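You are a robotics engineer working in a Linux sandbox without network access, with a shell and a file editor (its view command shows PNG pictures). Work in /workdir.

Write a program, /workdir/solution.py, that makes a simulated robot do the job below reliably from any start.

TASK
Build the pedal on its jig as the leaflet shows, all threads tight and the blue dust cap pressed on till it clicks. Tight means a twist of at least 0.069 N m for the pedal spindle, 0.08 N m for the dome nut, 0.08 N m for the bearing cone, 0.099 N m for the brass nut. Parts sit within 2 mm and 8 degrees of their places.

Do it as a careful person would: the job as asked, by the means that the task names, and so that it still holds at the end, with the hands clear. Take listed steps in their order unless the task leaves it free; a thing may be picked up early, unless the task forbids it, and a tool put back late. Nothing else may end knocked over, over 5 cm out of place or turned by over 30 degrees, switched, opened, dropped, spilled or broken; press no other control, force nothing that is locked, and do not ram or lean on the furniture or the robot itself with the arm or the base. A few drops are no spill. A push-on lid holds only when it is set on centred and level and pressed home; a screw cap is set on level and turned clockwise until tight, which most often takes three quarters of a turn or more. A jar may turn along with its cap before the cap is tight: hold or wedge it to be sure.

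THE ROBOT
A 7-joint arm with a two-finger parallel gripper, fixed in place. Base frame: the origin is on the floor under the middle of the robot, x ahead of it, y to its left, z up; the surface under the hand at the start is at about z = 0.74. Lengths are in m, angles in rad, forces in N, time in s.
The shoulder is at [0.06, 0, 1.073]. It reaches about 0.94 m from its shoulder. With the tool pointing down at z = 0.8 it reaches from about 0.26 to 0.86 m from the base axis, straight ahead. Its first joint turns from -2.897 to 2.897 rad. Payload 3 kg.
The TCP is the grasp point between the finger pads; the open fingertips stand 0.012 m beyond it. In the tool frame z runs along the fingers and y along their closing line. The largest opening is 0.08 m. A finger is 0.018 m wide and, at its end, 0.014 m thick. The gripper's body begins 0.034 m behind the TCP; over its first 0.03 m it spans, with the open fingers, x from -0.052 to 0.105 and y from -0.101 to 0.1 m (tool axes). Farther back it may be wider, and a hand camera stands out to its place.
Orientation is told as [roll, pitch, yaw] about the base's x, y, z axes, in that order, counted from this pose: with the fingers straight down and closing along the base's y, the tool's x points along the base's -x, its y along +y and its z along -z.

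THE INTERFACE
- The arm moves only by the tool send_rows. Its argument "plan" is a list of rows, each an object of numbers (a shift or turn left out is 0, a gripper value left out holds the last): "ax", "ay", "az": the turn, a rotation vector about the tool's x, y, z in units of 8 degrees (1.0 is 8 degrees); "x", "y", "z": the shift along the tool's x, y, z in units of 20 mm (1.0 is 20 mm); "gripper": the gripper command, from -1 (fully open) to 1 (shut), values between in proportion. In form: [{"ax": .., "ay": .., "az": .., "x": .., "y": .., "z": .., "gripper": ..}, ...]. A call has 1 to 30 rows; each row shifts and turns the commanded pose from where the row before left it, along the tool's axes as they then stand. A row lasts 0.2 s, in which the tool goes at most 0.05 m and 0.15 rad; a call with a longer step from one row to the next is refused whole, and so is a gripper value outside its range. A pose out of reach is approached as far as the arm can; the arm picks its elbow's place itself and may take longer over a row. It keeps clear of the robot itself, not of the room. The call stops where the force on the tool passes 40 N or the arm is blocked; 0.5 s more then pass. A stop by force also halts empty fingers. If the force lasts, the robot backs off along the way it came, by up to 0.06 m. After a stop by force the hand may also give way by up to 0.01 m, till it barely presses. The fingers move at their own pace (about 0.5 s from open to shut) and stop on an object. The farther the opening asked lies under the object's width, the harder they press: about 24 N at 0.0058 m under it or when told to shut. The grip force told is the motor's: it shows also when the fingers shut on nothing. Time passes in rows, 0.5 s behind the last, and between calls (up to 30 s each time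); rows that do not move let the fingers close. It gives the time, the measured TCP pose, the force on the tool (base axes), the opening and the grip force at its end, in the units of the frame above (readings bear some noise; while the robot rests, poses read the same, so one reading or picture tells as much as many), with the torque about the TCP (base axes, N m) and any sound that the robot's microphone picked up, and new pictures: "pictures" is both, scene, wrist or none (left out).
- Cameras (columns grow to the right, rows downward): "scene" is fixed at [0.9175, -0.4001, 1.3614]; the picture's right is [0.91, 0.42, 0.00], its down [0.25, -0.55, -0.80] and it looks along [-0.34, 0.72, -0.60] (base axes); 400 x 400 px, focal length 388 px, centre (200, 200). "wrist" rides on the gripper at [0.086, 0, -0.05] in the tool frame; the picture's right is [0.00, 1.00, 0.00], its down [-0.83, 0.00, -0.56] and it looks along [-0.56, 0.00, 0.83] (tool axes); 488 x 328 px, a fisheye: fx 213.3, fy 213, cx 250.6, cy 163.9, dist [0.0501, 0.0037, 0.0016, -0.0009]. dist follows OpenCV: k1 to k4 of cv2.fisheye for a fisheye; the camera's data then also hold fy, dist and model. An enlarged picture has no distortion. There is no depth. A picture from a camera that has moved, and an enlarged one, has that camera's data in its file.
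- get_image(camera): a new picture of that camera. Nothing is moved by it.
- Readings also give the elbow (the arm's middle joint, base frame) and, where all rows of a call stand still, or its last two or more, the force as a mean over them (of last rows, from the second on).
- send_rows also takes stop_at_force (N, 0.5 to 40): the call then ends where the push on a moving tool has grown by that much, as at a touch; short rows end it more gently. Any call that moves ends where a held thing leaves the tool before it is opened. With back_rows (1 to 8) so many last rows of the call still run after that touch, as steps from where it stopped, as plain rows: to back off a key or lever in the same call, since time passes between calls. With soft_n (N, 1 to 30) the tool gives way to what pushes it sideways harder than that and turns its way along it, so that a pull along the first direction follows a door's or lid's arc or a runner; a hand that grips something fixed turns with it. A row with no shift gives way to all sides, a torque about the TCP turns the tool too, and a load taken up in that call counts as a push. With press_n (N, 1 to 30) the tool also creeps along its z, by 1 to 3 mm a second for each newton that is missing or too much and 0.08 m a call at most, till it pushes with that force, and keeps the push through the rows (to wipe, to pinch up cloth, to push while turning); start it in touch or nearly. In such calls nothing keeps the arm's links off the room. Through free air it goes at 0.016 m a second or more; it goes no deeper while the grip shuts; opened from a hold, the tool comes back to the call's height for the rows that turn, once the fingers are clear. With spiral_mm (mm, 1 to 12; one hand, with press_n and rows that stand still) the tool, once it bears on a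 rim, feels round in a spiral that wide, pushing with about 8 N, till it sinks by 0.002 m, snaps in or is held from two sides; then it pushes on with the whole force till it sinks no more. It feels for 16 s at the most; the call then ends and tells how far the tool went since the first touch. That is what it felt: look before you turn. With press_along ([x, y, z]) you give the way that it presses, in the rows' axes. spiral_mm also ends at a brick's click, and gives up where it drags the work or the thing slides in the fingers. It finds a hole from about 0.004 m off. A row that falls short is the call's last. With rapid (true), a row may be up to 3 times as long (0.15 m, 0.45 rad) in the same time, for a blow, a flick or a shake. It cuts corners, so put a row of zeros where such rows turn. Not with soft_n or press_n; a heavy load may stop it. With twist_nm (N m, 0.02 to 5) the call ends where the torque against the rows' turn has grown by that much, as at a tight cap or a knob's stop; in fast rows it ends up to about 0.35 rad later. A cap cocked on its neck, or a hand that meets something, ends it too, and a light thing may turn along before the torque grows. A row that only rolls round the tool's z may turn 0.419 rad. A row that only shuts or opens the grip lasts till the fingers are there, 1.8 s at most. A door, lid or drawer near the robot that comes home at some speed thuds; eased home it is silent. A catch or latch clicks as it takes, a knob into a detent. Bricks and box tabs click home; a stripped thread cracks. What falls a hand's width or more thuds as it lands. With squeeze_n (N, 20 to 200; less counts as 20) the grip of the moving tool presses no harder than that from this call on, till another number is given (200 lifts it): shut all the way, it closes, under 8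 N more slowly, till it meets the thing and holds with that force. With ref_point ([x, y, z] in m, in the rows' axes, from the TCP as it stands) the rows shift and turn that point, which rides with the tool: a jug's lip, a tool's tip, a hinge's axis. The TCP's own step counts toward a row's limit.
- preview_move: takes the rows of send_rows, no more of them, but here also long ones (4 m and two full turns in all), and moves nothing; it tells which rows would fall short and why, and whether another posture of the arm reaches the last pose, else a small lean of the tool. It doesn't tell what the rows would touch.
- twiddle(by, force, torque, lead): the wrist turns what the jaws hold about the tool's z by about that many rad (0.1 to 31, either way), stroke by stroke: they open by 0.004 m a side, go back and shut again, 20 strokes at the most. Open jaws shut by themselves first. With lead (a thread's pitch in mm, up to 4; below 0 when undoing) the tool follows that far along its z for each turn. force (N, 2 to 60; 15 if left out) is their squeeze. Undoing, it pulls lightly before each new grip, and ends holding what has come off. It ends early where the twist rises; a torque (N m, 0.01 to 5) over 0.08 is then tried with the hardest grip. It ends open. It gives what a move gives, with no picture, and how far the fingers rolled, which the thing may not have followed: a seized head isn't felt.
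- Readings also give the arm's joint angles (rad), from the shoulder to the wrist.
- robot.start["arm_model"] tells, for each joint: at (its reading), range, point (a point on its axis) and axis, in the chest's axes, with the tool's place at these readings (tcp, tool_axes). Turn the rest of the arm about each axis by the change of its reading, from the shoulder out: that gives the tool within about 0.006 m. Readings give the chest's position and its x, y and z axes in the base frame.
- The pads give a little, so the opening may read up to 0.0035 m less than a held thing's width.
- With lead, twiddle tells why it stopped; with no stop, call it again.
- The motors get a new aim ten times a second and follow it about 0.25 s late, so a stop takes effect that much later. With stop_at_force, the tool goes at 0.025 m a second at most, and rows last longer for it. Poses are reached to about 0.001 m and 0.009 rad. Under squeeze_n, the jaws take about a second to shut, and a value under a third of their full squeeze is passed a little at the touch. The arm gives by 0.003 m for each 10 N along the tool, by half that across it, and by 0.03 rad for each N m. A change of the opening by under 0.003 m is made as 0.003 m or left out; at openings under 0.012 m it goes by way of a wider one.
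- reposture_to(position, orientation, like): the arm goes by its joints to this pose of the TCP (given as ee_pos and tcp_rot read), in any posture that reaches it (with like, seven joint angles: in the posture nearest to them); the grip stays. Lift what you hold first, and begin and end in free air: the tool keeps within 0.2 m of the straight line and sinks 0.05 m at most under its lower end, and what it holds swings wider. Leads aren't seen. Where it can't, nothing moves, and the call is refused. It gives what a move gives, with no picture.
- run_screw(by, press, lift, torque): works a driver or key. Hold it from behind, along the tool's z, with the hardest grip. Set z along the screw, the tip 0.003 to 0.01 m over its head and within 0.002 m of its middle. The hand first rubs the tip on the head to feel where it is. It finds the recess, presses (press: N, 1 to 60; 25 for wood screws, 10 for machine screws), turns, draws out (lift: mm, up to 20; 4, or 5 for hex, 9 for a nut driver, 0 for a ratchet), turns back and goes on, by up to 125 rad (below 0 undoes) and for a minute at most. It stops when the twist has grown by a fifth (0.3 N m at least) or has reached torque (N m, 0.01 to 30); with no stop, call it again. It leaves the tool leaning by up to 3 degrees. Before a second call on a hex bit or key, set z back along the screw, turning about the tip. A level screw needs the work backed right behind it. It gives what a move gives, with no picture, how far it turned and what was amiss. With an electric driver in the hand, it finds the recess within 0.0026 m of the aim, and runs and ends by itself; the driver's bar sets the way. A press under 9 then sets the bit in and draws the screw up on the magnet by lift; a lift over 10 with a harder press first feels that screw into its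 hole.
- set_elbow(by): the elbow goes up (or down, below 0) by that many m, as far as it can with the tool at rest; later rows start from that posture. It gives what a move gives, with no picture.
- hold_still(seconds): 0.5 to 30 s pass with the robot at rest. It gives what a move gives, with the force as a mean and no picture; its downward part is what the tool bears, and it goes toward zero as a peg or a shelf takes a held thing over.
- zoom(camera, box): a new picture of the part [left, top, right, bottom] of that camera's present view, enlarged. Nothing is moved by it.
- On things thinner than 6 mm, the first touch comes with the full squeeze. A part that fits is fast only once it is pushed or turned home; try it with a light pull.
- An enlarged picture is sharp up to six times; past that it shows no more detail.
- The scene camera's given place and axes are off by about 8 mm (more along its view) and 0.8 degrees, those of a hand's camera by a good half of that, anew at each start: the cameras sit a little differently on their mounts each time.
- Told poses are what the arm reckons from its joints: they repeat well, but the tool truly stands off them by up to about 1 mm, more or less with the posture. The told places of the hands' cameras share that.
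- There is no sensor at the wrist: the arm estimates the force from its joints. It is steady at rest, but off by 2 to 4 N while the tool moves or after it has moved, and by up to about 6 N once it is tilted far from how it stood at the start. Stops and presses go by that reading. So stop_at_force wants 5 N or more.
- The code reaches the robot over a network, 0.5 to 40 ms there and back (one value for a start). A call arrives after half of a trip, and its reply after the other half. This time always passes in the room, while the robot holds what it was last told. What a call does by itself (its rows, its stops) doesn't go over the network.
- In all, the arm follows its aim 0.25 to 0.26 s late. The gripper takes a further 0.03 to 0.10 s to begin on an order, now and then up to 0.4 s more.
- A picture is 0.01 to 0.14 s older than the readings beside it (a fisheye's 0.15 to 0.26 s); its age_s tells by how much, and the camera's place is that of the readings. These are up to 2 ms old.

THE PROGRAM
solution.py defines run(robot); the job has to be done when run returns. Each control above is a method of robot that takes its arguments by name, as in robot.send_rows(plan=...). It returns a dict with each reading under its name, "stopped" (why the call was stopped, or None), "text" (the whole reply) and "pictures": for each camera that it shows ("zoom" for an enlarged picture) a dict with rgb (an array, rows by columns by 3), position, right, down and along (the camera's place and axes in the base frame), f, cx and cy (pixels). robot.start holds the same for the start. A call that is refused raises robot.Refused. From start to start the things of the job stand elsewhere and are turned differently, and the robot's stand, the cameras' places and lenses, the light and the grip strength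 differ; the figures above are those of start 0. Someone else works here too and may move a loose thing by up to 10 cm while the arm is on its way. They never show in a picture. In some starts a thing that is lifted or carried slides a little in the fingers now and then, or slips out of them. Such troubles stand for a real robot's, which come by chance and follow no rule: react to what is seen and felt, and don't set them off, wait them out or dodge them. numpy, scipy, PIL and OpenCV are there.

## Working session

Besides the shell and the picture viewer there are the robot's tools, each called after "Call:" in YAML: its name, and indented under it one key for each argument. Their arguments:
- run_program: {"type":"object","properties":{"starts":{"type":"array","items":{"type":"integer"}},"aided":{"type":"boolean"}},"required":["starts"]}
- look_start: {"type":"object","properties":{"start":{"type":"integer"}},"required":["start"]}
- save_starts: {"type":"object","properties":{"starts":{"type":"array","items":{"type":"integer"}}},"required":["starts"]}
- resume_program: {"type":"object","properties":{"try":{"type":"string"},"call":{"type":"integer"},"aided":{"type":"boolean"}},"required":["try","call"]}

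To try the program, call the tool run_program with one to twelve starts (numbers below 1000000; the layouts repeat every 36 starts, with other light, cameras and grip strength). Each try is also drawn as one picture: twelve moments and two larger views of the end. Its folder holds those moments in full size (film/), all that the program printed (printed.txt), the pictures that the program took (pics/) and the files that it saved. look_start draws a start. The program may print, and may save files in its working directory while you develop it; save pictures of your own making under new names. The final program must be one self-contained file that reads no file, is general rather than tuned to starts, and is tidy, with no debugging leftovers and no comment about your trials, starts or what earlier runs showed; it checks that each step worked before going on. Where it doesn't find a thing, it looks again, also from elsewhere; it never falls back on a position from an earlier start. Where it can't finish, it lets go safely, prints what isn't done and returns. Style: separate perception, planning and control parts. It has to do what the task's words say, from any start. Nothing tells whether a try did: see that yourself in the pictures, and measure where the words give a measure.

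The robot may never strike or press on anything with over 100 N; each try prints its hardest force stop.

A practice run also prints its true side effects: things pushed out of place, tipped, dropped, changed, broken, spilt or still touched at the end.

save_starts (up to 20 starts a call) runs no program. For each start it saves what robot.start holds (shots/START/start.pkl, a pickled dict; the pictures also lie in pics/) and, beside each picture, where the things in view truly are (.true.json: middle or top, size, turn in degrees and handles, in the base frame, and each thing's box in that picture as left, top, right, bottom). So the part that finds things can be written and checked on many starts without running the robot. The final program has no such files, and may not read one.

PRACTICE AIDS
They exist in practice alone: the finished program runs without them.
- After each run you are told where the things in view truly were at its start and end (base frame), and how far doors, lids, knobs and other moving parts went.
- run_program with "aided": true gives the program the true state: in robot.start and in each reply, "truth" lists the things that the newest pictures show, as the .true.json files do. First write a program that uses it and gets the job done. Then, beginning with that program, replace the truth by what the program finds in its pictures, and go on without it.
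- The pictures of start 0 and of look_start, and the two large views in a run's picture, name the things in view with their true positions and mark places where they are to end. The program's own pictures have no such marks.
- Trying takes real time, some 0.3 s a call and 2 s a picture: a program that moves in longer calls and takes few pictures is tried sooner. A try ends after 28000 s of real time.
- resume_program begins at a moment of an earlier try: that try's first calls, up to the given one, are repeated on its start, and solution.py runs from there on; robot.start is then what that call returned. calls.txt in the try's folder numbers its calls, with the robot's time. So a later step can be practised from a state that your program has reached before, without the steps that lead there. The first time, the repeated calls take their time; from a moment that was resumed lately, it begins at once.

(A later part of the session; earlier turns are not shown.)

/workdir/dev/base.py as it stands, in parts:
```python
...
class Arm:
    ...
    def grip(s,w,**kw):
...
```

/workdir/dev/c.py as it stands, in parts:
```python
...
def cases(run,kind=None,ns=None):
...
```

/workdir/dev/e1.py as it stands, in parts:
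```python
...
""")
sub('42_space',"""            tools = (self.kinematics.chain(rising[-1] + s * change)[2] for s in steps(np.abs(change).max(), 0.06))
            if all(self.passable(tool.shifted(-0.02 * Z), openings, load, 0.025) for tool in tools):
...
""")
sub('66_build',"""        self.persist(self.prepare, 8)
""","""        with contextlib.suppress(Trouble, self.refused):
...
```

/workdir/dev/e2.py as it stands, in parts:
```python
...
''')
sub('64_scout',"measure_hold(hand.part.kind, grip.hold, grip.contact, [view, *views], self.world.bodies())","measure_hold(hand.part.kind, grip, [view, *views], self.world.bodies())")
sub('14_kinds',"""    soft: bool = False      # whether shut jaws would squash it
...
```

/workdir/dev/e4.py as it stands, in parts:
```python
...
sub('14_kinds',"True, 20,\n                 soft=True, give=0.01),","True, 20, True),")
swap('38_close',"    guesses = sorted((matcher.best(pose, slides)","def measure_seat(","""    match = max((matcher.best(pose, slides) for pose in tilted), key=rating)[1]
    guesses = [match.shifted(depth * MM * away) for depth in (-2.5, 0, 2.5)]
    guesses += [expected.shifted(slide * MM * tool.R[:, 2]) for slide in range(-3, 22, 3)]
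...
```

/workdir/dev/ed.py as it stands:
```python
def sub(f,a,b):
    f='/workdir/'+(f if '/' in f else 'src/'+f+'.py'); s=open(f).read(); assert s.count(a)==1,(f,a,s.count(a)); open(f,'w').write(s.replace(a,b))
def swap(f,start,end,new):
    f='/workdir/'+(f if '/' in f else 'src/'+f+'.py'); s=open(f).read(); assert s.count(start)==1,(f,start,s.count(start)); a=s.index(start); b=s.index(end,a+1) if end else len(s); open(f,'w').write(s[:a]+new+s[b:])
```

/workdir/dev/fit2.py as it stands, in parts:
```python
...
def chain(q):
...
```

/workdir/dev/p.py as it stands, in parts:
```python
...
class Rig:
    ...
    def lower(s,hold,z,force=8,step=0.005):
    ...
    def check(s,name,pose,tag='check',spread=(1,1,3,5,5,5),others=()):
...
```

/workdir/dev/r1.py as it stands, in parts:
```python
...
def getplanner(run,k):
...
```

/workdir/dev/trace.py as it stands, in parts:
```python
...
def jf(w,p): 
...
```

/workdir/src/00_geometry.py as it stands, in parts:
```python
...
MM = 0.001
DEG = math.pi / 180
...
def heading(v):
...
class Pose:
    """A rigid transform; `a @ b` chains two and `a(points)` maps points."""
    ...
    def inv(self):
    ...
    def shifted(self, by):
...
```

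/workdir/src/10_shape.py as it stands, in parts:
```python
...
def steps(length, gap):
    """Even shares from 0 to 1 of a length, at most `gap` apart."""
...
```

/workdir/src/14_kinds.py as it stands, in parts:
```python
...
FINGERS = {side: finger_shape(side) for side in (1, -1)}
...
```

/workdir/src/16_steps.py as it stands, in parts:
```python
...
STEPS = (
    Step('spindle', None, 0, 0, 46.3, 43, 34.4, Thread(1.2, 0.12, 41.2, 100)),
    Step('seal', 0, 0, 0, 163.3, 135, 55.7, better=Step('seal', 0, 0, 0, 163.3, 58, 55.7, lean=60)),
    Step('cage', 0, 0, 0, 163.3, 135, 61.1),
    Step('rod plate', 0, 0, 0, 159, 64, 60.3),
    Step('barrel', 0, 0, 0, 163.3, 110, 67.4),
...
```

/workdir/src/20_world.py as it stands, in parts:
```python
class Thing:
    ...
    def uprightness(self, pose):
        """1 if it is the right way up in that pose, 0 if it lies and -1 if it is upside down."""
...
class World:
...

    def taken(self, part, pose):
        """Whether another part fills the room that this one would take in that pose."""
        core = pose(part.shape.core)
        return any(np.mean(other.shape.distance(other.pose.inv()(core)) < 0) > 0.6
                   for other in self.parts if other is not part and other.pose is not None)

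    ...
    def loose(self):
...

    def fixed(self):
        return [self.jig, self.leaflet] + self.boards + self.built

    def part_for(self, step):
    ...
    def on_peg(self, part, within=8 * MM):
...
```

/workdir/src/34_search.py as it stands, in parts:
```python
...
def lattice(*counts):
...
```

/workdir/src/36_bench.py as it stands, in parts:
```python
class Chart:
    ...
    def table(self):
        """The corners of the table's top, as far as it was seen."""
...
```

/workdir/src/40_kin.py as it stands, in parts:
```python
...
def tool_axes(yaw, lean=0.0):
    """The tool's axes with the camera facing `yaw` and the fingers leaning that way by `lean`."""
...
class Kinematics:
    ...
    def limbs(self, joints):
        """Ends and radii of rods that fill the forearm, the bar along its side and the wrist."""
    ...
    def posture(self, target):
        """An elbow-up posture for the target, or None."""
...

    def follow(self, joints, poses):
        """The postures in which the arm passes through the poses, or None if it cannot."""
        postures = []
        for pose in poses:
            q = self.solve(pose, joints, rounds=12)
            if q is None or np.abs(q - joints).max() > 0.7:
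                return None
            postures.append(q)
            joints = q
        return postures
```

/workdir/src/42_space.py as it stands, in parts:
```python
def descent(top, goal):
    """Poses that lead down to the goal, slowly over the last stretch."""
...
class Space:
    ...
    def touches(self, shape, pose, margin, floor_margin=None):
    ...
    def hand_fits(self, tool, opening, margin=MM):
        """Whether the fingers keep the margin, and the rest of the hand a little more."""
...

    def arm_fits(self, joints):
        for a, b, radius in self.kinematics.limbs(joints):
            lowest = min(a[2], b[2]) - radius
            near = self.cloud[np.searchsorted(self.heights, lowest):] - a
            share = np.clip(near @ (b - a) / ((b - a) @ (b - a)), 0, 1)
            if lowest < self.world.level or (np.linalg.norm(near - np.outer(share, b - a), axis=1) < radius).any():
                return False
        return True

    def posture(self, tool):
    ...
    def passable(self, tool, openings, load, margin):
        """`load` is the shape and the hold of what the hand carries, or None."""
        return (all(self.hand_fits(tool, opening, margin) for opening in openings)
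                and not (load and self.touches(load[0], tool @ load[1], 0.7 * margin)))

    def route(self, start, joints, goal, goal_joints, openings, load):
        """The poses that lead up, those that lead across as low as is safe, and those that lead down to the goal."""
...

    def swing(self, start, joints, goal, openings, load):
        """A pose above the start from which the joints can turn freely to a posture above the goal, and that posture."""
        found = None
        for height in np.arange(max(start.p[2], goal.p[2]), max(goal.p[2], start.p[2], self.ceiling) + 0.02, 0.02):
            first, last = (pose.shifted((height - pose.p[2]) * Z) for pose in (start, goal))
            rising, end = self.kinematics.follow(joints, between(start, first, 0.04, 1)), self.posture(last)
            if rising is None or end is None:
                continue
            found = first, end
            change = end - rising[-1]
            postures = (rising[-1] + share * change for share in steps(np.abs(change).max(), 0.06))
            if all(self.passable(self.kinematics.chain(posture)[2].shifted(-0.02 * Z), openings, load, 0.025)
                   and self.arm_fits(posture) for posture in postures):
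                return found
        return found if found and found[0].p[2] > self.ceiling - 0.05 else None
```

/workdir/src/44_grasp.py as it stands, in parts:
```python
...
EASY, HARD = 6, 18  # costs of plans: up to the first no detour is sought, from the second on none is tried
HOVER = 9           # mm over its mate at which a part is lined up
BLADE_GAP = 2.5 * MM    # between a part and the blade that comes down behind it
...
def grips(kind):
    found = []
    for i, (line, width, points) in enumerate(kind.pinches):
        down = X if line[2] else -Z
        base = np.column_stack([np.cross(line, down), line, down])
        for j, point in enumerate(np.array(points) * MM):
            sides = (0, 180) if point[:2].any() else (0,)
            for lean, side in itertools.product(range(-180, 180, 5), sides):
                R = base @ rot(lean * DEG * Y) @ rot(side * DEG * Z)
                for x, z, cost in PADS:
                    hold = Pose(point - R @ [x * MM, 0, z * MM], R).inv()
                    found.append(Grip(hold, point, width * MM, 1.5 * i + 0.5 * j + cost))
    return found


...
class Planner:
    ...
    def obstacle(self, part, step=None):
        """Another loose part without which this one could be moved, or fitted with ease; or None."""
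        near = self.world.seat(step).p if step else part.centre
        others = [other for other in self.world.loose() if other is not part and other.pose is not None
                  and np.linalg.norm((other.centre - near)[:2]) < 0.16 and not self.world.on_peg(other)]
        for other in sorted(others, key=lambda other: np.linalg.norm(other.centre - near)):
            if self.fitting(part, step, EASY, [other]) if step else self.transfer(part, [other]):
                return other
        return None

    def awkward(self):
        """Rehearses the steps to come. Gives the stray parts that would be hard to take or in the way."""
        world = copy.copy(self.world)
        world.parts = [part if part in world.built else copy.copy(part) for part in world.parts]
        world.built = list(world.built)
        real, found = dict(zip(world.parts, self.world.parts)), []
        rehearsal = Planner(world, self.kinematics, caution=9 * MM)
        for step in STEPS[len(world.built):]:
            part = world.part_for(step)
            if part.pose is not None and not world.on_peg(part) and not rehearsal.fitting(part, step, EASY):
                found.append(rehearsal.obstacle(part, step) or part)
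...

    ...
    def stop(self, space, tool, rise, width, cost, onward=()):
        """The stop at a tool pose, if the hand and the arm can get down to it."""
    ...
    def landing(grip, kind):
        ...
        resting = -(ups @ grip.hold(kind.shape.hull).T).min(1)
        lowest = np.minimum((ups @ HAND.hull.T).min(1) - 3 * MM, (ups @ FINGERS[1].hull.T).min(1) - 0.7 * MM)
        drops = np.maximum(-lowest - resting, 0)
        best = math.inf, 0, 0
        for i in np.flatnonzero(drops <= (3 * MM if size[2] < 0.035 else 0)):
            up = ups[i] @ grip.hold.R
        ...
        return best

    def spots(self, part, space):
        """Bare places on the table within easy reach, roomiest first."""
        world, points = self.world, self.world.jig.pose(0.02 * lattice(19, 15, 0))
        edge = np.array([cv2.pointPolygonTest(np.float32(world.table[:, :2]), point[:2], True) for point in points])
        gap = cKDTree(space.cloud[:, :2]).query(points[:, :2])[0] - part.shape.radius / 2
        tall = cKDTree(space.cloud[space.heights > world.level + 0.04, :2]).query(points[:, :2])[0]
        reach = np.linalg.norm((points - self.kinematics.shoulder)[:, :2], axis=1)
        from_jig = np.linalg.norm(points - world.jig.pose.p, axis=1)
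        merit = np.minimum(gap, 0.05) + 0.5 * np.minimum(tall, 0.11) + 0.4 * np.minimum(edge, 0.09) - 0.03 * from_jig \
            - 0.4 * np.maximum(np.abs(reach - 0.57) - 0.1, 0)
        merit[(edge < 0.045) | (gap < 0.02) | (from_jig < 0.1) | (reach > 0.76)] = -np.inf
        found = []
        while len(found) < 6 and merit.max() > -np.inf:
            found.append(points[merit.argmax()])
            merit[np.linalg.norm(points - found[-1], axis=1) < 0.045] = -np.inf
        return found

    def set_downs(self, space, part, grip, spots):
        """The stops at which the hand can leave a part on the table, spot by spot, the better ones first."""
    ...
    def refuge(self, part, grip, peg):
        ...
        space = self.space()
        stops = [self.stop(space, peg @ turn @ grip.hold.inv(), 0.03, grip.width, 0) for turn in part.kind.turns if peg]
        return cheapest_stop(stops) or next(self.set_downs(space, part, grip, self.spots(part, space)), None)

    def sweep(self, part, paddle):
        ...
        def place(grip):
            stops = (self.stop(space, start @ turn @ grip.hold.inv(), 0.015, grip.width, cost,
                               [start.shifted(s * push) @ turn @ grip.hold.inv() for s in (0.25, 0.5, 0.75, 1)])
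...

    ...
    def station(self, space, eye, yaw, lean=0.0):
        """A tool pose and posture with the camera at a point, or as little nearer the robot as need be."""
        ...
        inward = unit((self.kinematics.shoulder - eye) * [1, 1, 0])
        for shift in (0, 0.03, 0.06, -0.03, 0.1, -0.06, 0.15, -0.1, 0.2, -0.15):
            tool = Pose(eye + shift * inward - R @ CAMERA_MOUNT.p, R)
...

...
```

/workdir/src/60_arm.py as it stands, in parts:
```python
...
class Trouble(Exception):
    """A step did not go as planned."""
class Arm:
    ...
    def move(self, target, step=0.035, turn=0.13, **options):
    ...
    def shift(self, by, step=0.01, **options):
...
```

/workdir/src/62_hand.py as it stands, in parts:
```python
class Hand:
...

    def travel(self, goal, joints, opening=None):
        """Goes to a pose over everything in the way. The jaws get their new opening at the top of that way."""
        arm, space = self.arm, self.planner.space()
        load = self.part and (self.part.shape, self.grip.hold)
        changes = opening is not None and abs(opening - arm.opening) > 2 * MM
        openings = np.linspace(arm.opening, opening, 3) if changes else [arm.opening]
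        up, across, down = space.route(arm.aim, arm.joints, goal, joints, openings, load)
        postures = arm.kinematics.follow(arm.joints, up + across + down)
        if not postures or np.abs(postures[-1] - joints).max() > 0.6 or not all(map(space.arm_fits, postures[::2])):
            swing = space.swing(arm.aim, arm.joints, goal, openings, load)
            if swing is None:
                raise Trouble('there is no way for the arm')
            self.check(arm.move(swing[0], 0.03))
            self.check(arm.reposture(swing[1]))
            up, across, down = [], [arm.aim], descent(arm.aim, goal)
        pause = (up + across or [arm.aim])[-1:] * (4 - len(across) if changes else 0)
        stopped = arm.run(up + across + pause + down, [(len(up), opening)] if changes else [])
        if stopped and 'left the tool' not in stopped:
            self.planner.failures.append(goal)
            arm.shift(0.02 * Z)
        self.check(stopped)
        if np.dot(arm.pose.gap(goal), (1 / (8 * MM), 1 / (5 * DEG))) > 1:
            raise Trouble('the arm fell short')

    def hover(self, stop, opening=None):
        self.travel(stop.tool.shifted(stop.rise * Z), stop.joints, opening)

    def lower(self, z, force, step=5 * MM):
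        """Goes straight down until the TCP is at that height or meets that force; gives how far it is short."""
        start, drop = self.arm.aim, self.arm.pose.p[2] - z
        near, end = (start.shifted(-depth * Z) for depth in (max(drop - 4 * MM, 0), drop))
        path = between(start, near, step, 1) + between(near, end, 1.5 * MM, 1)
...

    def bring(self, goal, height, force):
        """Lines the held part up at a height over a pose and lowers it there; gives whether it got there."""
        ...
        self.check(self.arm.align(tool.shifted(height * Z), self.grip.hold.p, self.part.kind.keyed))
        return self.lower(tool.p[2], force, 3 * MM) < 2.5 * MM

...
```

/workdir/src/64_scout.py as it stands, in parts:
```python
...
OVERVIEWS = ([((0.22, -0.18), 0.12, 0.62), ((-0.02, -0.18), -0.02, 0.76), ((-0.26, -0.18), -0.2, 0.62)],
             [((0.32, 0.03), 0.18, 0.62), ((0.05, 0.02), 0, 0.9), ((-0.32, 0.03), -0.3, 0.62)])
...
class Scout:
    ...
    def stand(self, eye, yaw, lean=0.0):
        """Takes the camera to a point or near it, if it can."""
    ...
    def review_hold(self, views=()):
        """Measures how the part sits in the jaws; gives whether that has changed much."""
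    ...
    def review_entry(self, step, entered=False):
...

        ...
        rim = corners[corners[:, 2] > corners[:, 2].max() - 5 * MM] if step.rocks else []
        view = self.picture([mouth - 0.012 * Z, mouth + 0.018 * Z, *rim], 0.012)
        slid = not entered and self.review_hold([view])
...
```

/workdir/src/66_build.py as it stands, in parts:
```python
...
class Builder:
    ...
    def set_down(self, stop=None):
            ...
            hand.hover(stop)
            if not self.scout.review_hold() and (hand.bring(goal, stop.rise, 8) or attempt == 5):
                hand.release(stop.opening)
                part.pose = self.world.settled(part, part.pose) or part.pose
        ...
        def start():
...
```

```bash
cd /workdir/dev; cat > e5.py <<'EOF'
from ed import *
sub('38_close',"guesses = [match.shifted(depth * MM * away) for depth in (-2.5, 0, 2.5)]","guesses = [pose.shifted(depth * MM * away) for pose in (match, firm[1]) for depth in (-2.5, 0, 2.5)]")
swap('42_space',"    def swing(self",None,'''    def ladder(self, pose, joints):
        """Poses straight above one, as far up as the arm follows, each with its posture."""
        rungs = [(pose, joints)]
        while pose.p[2] < self.ceiling and (postures := self.kinematics.follow(joints, [pose.shifted(0.02 * Z)])):
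            pose, joints = pose.shifted(0.02 * Z), postures[0]
            if self.arm_fits(joints):
                rungs.append((pose, joints))
            elif len(rungs) > 1:
                break
        return rungs

    def swing(self, start, joints, goal, goal_joints, openings, load):
        """A pose above the start, and postures through which the joints turn freely from there to above the goal."""
        def free(a, b):
            postures = (a + share * (b - a) for share in steps(np.abs(b - a).max(), 0.06))
            return all(self.passable(self.kinematics.chain(posture)[2].shifted(-0.02 * Z), openings, load, 0.025)
                       and self.arm_fits(posture) for posture in postures)

        ladders = self.ladder(start, joints), self.ladder(goal, goal_joints)
        for height in np.arange(max(start.p[2], goal.p[2]), max(start.p[2], goal.p[2], self.ceiling) + 0.02, 0.02):
            (first, a), (_, b) = (min(rungs, key=lambda rung: abs(rung[0].p[2] - height)) for rungs in ladders)
            if free(a, b):
                return first, [b]
        ends = [next((rung for rung in rungs if free(rung[1], self.kinematics.raised(rung[1]))), None)
                for rungs in ladders]
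        if not all(ends):
            return None
        (first, a), (_, b) = ends
        way = [self.kinematics.raised(a), self.kinematics.raised(b)]
        return (first, way + [b]) if free(*way) else None
''')
sub('42_space','''        """`load` is the shape and the hold of what the hand carries, or None."""
        return (all(self.hand_fits(tool, opening, margin) for opening in openings)
                and not (load and self.touches(load[0], tool @ load[1], 0.7 * margin)))
''','''        """`load` is the shape and the hold of what the hand carries, or None. It gets room to slide down."""
        sags = (0, min(1.2 * margin, 0.014)) if load else ()
        return (all(self.hand_fits(tool, opening, margin) for opening in openings)
                and not any(self.touches(load[0], (tool @ load[1]).shifted(-sag * Z), 0.7 * margin) for sag in sags))
''')
sub('42_space','''    def arm_fits(self, joints):
        for a, b, radius in self.kinematics.limbs(joints):
            lowest = min(a[2], b[2]) - radius
''','''    def arm_fits(self, joints):
        """Whether the arm clears the things on the bench and the wall, with the elbow not behind its own stand."""
        if joints[1] < -0.55:
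            return False
        for a, b, radius in self.kinematics.limbs(joints):
            if min(self.world.wall_distance(a), self.world.wall_distance(b)) < radius:
                return False
            lowest = min(a[2], b[2]) - radius
''')
sub('20_world','''    def taken(self, part, pose):''','''    def wall_distance(self, point):
        """How far a point lies short of the wall, which is taken to begin a little way behind the leaflet."""
        return math.inf if self.jig.pose is None else 0.46 - self.jig.pose.inv()(point)[1]

    def taken(self, part, pose):''')
sub('40_kin','''    def follow(self, joints, poses):''','''    def raised(self, joints):
        """The posture with the hand upright and high over the bench, at the same bearing and roll."""
        return np.array([heading(self.chain(joints)[0][5] - self.shoulder), 0, 0, 1.8, 0, math.pi - 1.8, joints[6]])

    def follow(self, joints, poses):''')
swap('62_hand',"    def travel(self","    def hover(self",'''    def travel(self, goal, joints, opening=None):
        """Goes to a pose over everything in the way. The planner is told of a goal that was not reached."""
        stopped = self._travel(goal, joints, opening)
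        if not stopped and np.dot(self.arm.pose.gap(goal), (1 / (8 * MM), 1 / (5 * DEG))) > 1:
            stopped = 'the arm fell short'
        self.check(stopped, may_touch=True)
        if stopped:
            self.planner.failures.append(goal)
            self.arm.shift(0.02 * Z)
            raise Trouble(stopped)

    def _travel(self, goal, joints, opening):
        """The jaws get their new opening at the top of the way. Gives the reason if the way was cut short."""
        arm, space = self.arm, self.planner.space()
        load = self.part and (self.part.shape, self.grip.hold)
        changes = opening is not None and abs(opening - arm.opening) > 2 * MM
        openings = np.linspace(arm.opening, opening, 3) if changes else [arm.opening]
        up, across, down = space.route(arm.aim, arm.joints, goal, joints, openings, load)
        postures = arm.kinematics.follow(arm.joints, up + across + down)
        if not postures or np.abs(postures[-1] - joints).max() > 0.6 or not all(map(space.arm_fits, postures[1::2])):
            swing = space.swing(arm.aim, arm.joints, goal, joints, openings, load)
            if swing is None:
                return 'there is no way for the arm'
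            stopped = arm.move(swing[0], 0.03) or next(filter(None, map(arm.reposture, swing[1])), None)
            if stopped:
                return stopped
            up, across, down = [], [arm.aim], descent(arm.aim, goal)
        pause = (up + across or [arm.aim])[-1:] * (4 - len(across) if changes else 0)
        return arm.run(up + across + pause + down, [(len(up), opening)] if changes else [])

''')
sub('62_hand',"return self.lower(tool.p[2], force, 3 * MM) < 2.5 * MM","return self.lower(tool.p[2], force, 3 * MM) < leeway")
sub('62_hand',"def bring(self, goal, height, force):","def bring(self, goal, height, force, leeway=2.5 * MM):")
sub('66_build',"""            if not self.scout.review_hold() and (hand.bring(goal, stop.rise, 8) or attempt == 5):
""","""            leeway = max(2.5 * MM, 0.15 * (part.shape.high - part.shape.low)[2])
            if not self.scout.review_hold() and (hand.bring(goal, stop.rise, 8, leeway) or attempt == 5):
""")
sub('44_grasp',"HOVER = 9           # mm over its mate at which a part is lined up","HOVER = 22          # mm over its mate at which a part is looked at; it may have slid down in the jaws")
sub('64_scout',"mouth + 0.018 * Z, *rim], 0.012)","mouth + HOVER * MM * Z, *rim], 0.012)")
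sub('44_grasp',"peg @ turn @ grip.hold.inv(), 0.03, grip.width, 0)","peg @ turn @ grip.hold.inv(), 0.04, grip.width, 0)")
sub('44_grasp',"start @ turn @ grip.hold.inv(), 0.015, grip.width","start @ turn @ grip.hold.inv(), 0.025, grip.width")
sub('44_grasp',"(ups @ FINGERS[1].hull.T).min(1) - 0.7 * MM)","(ups @ FINGERS[1].hull.T).min(1) - 1.2 * MM)")
sub('44_grasp',"drops <= (3 * MM if size[2] < 0.035 else 0)","drops <= (3.5 * MM if size[2] < 0.035 else 0)")
sub('44_grasp',"0.15, -0.1, 0.2, -0.15):","0.15, -0.1, 0.2, -0.15, -0.2, -0.26):")
swap('44_grasp',"    def spots(self","        found = []\n        while len(found) < 6",'''    def spots(self, part, space):
        """Bare places on the table within easy reach, roomiest first."""
        world, points = self.world, self.world.jig.pose(0.02 * lattice(19, 15, 0))

        def distance(others):
            return cKDTree(np.reshape(others, (-1, 3))[:, :2]).query(points[:, :2])[0]

        edge = np.array([cv2.pointPolygonTest(np.float32(world.table[:, :2]), point[:2], True) for point in points])
        gap, tall = distance(space.cloud) - part.shape.radius / 2, distance(space.cloud[space.heights > world.level + 0.04])
        reach, from_jig = distance(self.kinematics.shoulder), distance(world.jig.pose.p)
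        merit = np.minimum(gap, 0.05) + 0.5 * np.minimum(tall, 0.11) + 0.4 * np.minimum(edge, 0.09) - 0.03 * from_jig \\
            - 0.4 * np.maximum(np.abs(reach - 0.57) - 0.1, 0)
        if part.shape.high[2] > 0.04:
            merit += 0.5 * np.minimum(distance([other.centre for other in world.strays() if other is not part]), 0.13)
        if part.pose is not None and part.uprightness(part.pose) > 0.9:
            merit[distance(part.centre) < 0.05] -= 0.1
        merit[(edge < 0.045) | (gap < 0.02) | (from_jig < 0.1) | (reach > 0.76)] = -np.inf
''')
sub('44_grasp','''        others = [other for other in self.world.loose() if other is not part and other.pose is not None
                  and np.linalg.norm((other.centre - near)[:2]) < 0.16 and not self.world.on_peg(other)]
''','''        others = [other for other in self.world.strays()
                  if other is not part and np.linalg.norm((other.centre - near)[:2]) < 0.16]
''')
sub('44_grasp',"if part.pose is not None and not world.on_peg(part) and not rehearsal","if part in world.strays() and not rehearsal")
sub('20_world','''    def fixed(self):''','''    def strays(self):
        return [part for part in self.loose() if part.pose is not None and not self.on_peg(part)]

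    def fixed(self):''')
EOF
python3 e5.py; cat > v1.py <<'EOF'
# travel planner test: random pairs of stops
from r1 import *
np.set_printoptions(precision=2,suppress=True,linewidth=200)
rng=np.random.default_rng(0)
for run in sys.argv[1:]:
    w,pl=getplanner(run,0); K=pl.kinematics; goals=[]
    for c in cases(run):
        for v in c['views']:
            if c['kind']!='survey' and rng.random()<.25: goals.append((v.tool,K.posture(v.tool)))
    sp=pl.space(); part=w.part_for(STEPS[5])
    for s in pl.spots(part,sp)[:3]:
        for yaw in range(0,360,60):
            for lean in (-55,45):
                t=Pose(s+0.09*Z,tool_axes(yaw*DEG,lean*DEG)); goals.append((t,K.posture(t)))
    for sts in OVERVIEWS:
        for place,_,_ in sts:
            s=pl.station(sp,w.jig.pose([*place,.39]),w.jig.pose.yaw+math.pi/2)
            if s: goals.append(s)
            else: print('no station',place)
    goals=[(t,q) for t,q in goals if q is not None and sp.arm_fits(q) and sp.hand_fits(t,.04)]
    n=[0]*4; t0=time.time()
    for _ in range(70):
        (a,qa),(b,qb)=(goals[i] for i in rng.choice(len(goals),2,replace=False))
        up,ac,dn=sp.route(a,qa,b,qb,[.04],None); ps=K.follow(qa,up+ac+dn)
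        if ps and np.abs(ps[-1]-qb).max()<=.6 and all(map(sp.arm_fits,ps[1::2])): n[0]+=1; continue
        s=sp.swing(a,qa,b,qb,[.04],None); n[3 if s is None else 1 if len(s[1])==1 else 2]+=1
        if s is None: print('  none',jf(w,a),qa,len(sp.ladder(a,qa)),jf(w,b),qb,len(sp.ladder(b,qb)))
    print(run,len(goals),'rows/direct/via/none',n,'%.0fs'%(time.time()-t0))
EOF
OMP_NUM_THREADS=1 python3 v1.py 038_start187 033_start81 & OMP_NUM_THREADS=1 python3 v1.py 033_start111 038_start186 028_start54 > /tmp/r.txt; wait; cat /tmp/r.txt
```

```text
  none (158.6 261.4 91.5 y25.8 t165.1) [ 0.18  0.   -0.    2.89  1.54  0.07 -1.8 ] 2 (-2.1 -9.0 141.1 y-100.0 t179.8) [ 1.06  0.34 -0.57  2.23  0.3   0.65  2.02] 17
  none (46.3 -126.0 91.7 y53.3 t179.4) [ 0.72  0.45 -0.01  2.14 -0.01  0.55 -0.21] 19 (268.9 13.7 57.6 y-59.7 t179.9) [ 0.83  0.09 -0.    2.97 -0.01  0.08  1.88] 1
  none (7.1 6.4 203.8 y40.0 t180.0) [ 0.47  0.12  0.    2.27  0.    0.75 -0.23] 14 (168.8 201.3 140.4 y-80.1 t179.7) [-0.31 -0.33  0.56  2.98  0.38  0.48  1.28] 3
  none (268.9 13.7 57.6 y-59.7 t179.9) [ 0.83  0.09 -0.    2.97 -0.01  0.08  1.88] 1 (-60.4 -100.4 83.0 y92.7 t179.6) [ 0.56  0.62  0.    1.85  0.01  0.67 -1.05] 20
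  none (180.0 -180.0 90.0 y60.0 t125.0) [ 0.99  0.88 -0.01  1.41 -0.05  1.81 -0.06] 20 (158.6 261.4 91.5 y25.8 t165.1) [ 0.18  0.   -0.    2.89  1.54  0.07 -1.8 ] 2
  none (158.6 261.4 91.5 y25.8 t165.1) [ 0.18  0.   -0.    2.89  1.54  0.07 -1.8 ] 2 (-329.9 72.1 112.5 y33.5 t165.2) [ 0.17  1.18  0.02  0.8   0.22  1.01 -0.53] 8
  none (186.5 -7.4 102.9 y-59.7 t179.7) [0.71 0.04 0.   2.77 0.   0.33 1.75] 19 (158.6 261.4 91.5 y25.8 t165.1) [ 0.18  0.   -0.    2.89  1.54  0.07 -1.8 ] 2
038_start187 71 rows/direct/via/none [56, 7, 0, 7] 8s
033_start81 102 rows/direct/via/none [63, 7, 0, 0] 6s
033_start111 67 rows/direct/via/none [53, 17, 0, 0] 6s
038_start186 76 rows/direct/via/none [60, 10, 0, 0] 4s
  none (-360.0 60.0 90.0 y150.0 t135.0) [ 0.    1.42  1.06  0.74 -1.4   2.07 -3.59] 1 (121.3 26.1 87.3 y-6.7 t179.6) [-0.49  0.78 -0.    1.55 -0.    0.82 -1.94] 20
  none (-380.0 -60.0 90.0 y90.0 t135.0) [ 0.23  0.85  0.02  1.42  0.16  1.64 -2.95] 19 (-360.0 60.0 90.0 y150.0 t135.0) [ 0.    1.42  1.06  0.74 -1.4   2.07 -3.59] 1
  none (-360.0 60.0 90.0 y150.0 t135.0) [ 0.    1.42  1.06  0.74 -1.4   2.07 -3.59] 1 (-0.2 -0.4 189.6 y54.8 t180.0) [-0.34  0.41  0.    1.89  0.    0.84 -2.87] 15
  none (3.8 -8.6 209.2 y-69.7 t179.5) [-0.35  0.36 -0.    1.9  -0.01  0.89 -0.7 ] 14 (-360.0 60.0 90.0 y150.0 t135.0) [ 0.    1.42  1.06  0.74 -1.4   2.07 -3.59] 1
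  none (-360.0 60.0 90.0 y150.0 t135.0) [ 0.    1.42  1.06  0.74 -1.4   2.07 -3.59] 1 (-380.0 -60.0 90.0 y-150.0 t135.0) [ 1.36  0.76 -0.91  2.18 -0.42  0.54  2.02] 19
028_start54 71 rows/direct/via/none [57, 8, 0, 5] 5s
```

```bash
cd /workdir; wc -l src/*.py; ls; ls dev; ls runs | tail -30
```

```text
   111 src/00_geometry.py
   176 src/10_shape.py
   150 src/12_models.py
    96 src/14_kinds.py
    63 src/16_steps.py
   141 src/20_world.py
   175 src/30_view.py
   240 src/32_fit.py
   148 src/34_search.py
   166 src/36_bench.py
   106 src/38_close.py
   109 src/40_kin.py
   111 src/42_space.py
   423 src/44_grasp.py
   143 src/60_arm.py
   102 src/62_hand.py
   194 src/64_scout.py
   299 src/66_build.py
  2953 total
__pycache__
data
dev
log.txt
m.png
m2.png
pics
runs
shots
solution.py
src
start0
__pycache__
a1.py
base.py
c.py
c1.py
c2.py
c3.py
c4.py
cal17.pkl
cal53.pkl
dimfit.py
e1.py
e2.py
e3.py
e4.py
e5.py
e6.py
e7.py
e8.py
ed.py
fit1.py
fit10.py
fit2.py
fit3.py
fit4.py
fit5.py
fit6.py
fit7.py
fit8.py
fit9.py
h1.py
h2.py
h3.py
h4.py
h5.py
l.sh
lg.sh
lib.py
m1.py
m2.py
m3.py
mk.sh
mont.py
p.py
p1.py
p_jig.pkl
p_jig2.pkl
q1.py
q10.py
q11.py
q12.py
q13.py
q14.py
q15.py
q16.py
q17.py
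q18.py
q2.py
q3.py
q4.py
q5.py
q6.py
q7.py
q8.py
q9.py
r1.py
r2.py
r3.py
r4.py
r5.py
reg.py
regcmp.py
s1.py
s2.py
s3.py
s4.py
s5.py
s6.py
show.py
st.py
t1.py
t2.py
t20.py
t21.py
t3.py
t4.py
t5.py
t6.py
t7.py
t_reach.py
tr.py
trace.py
v1.py
v17.py
views17.pkl
w1.py
w2.py
x.py
033_start109
033_start110
033_start111
033_start112
033_start115
033_start120
033_start122
033_start127
033_start78
033_start80
033_start81
033_start88
034_start124
034_start148
034_start151
035_start78
036_start78
037_start78
038_start180
038_start182
038_start184
038_start185
038_start186
038_start187
038_start189
038_start190
038_start194
038_start195
038_start196
038_start199
```

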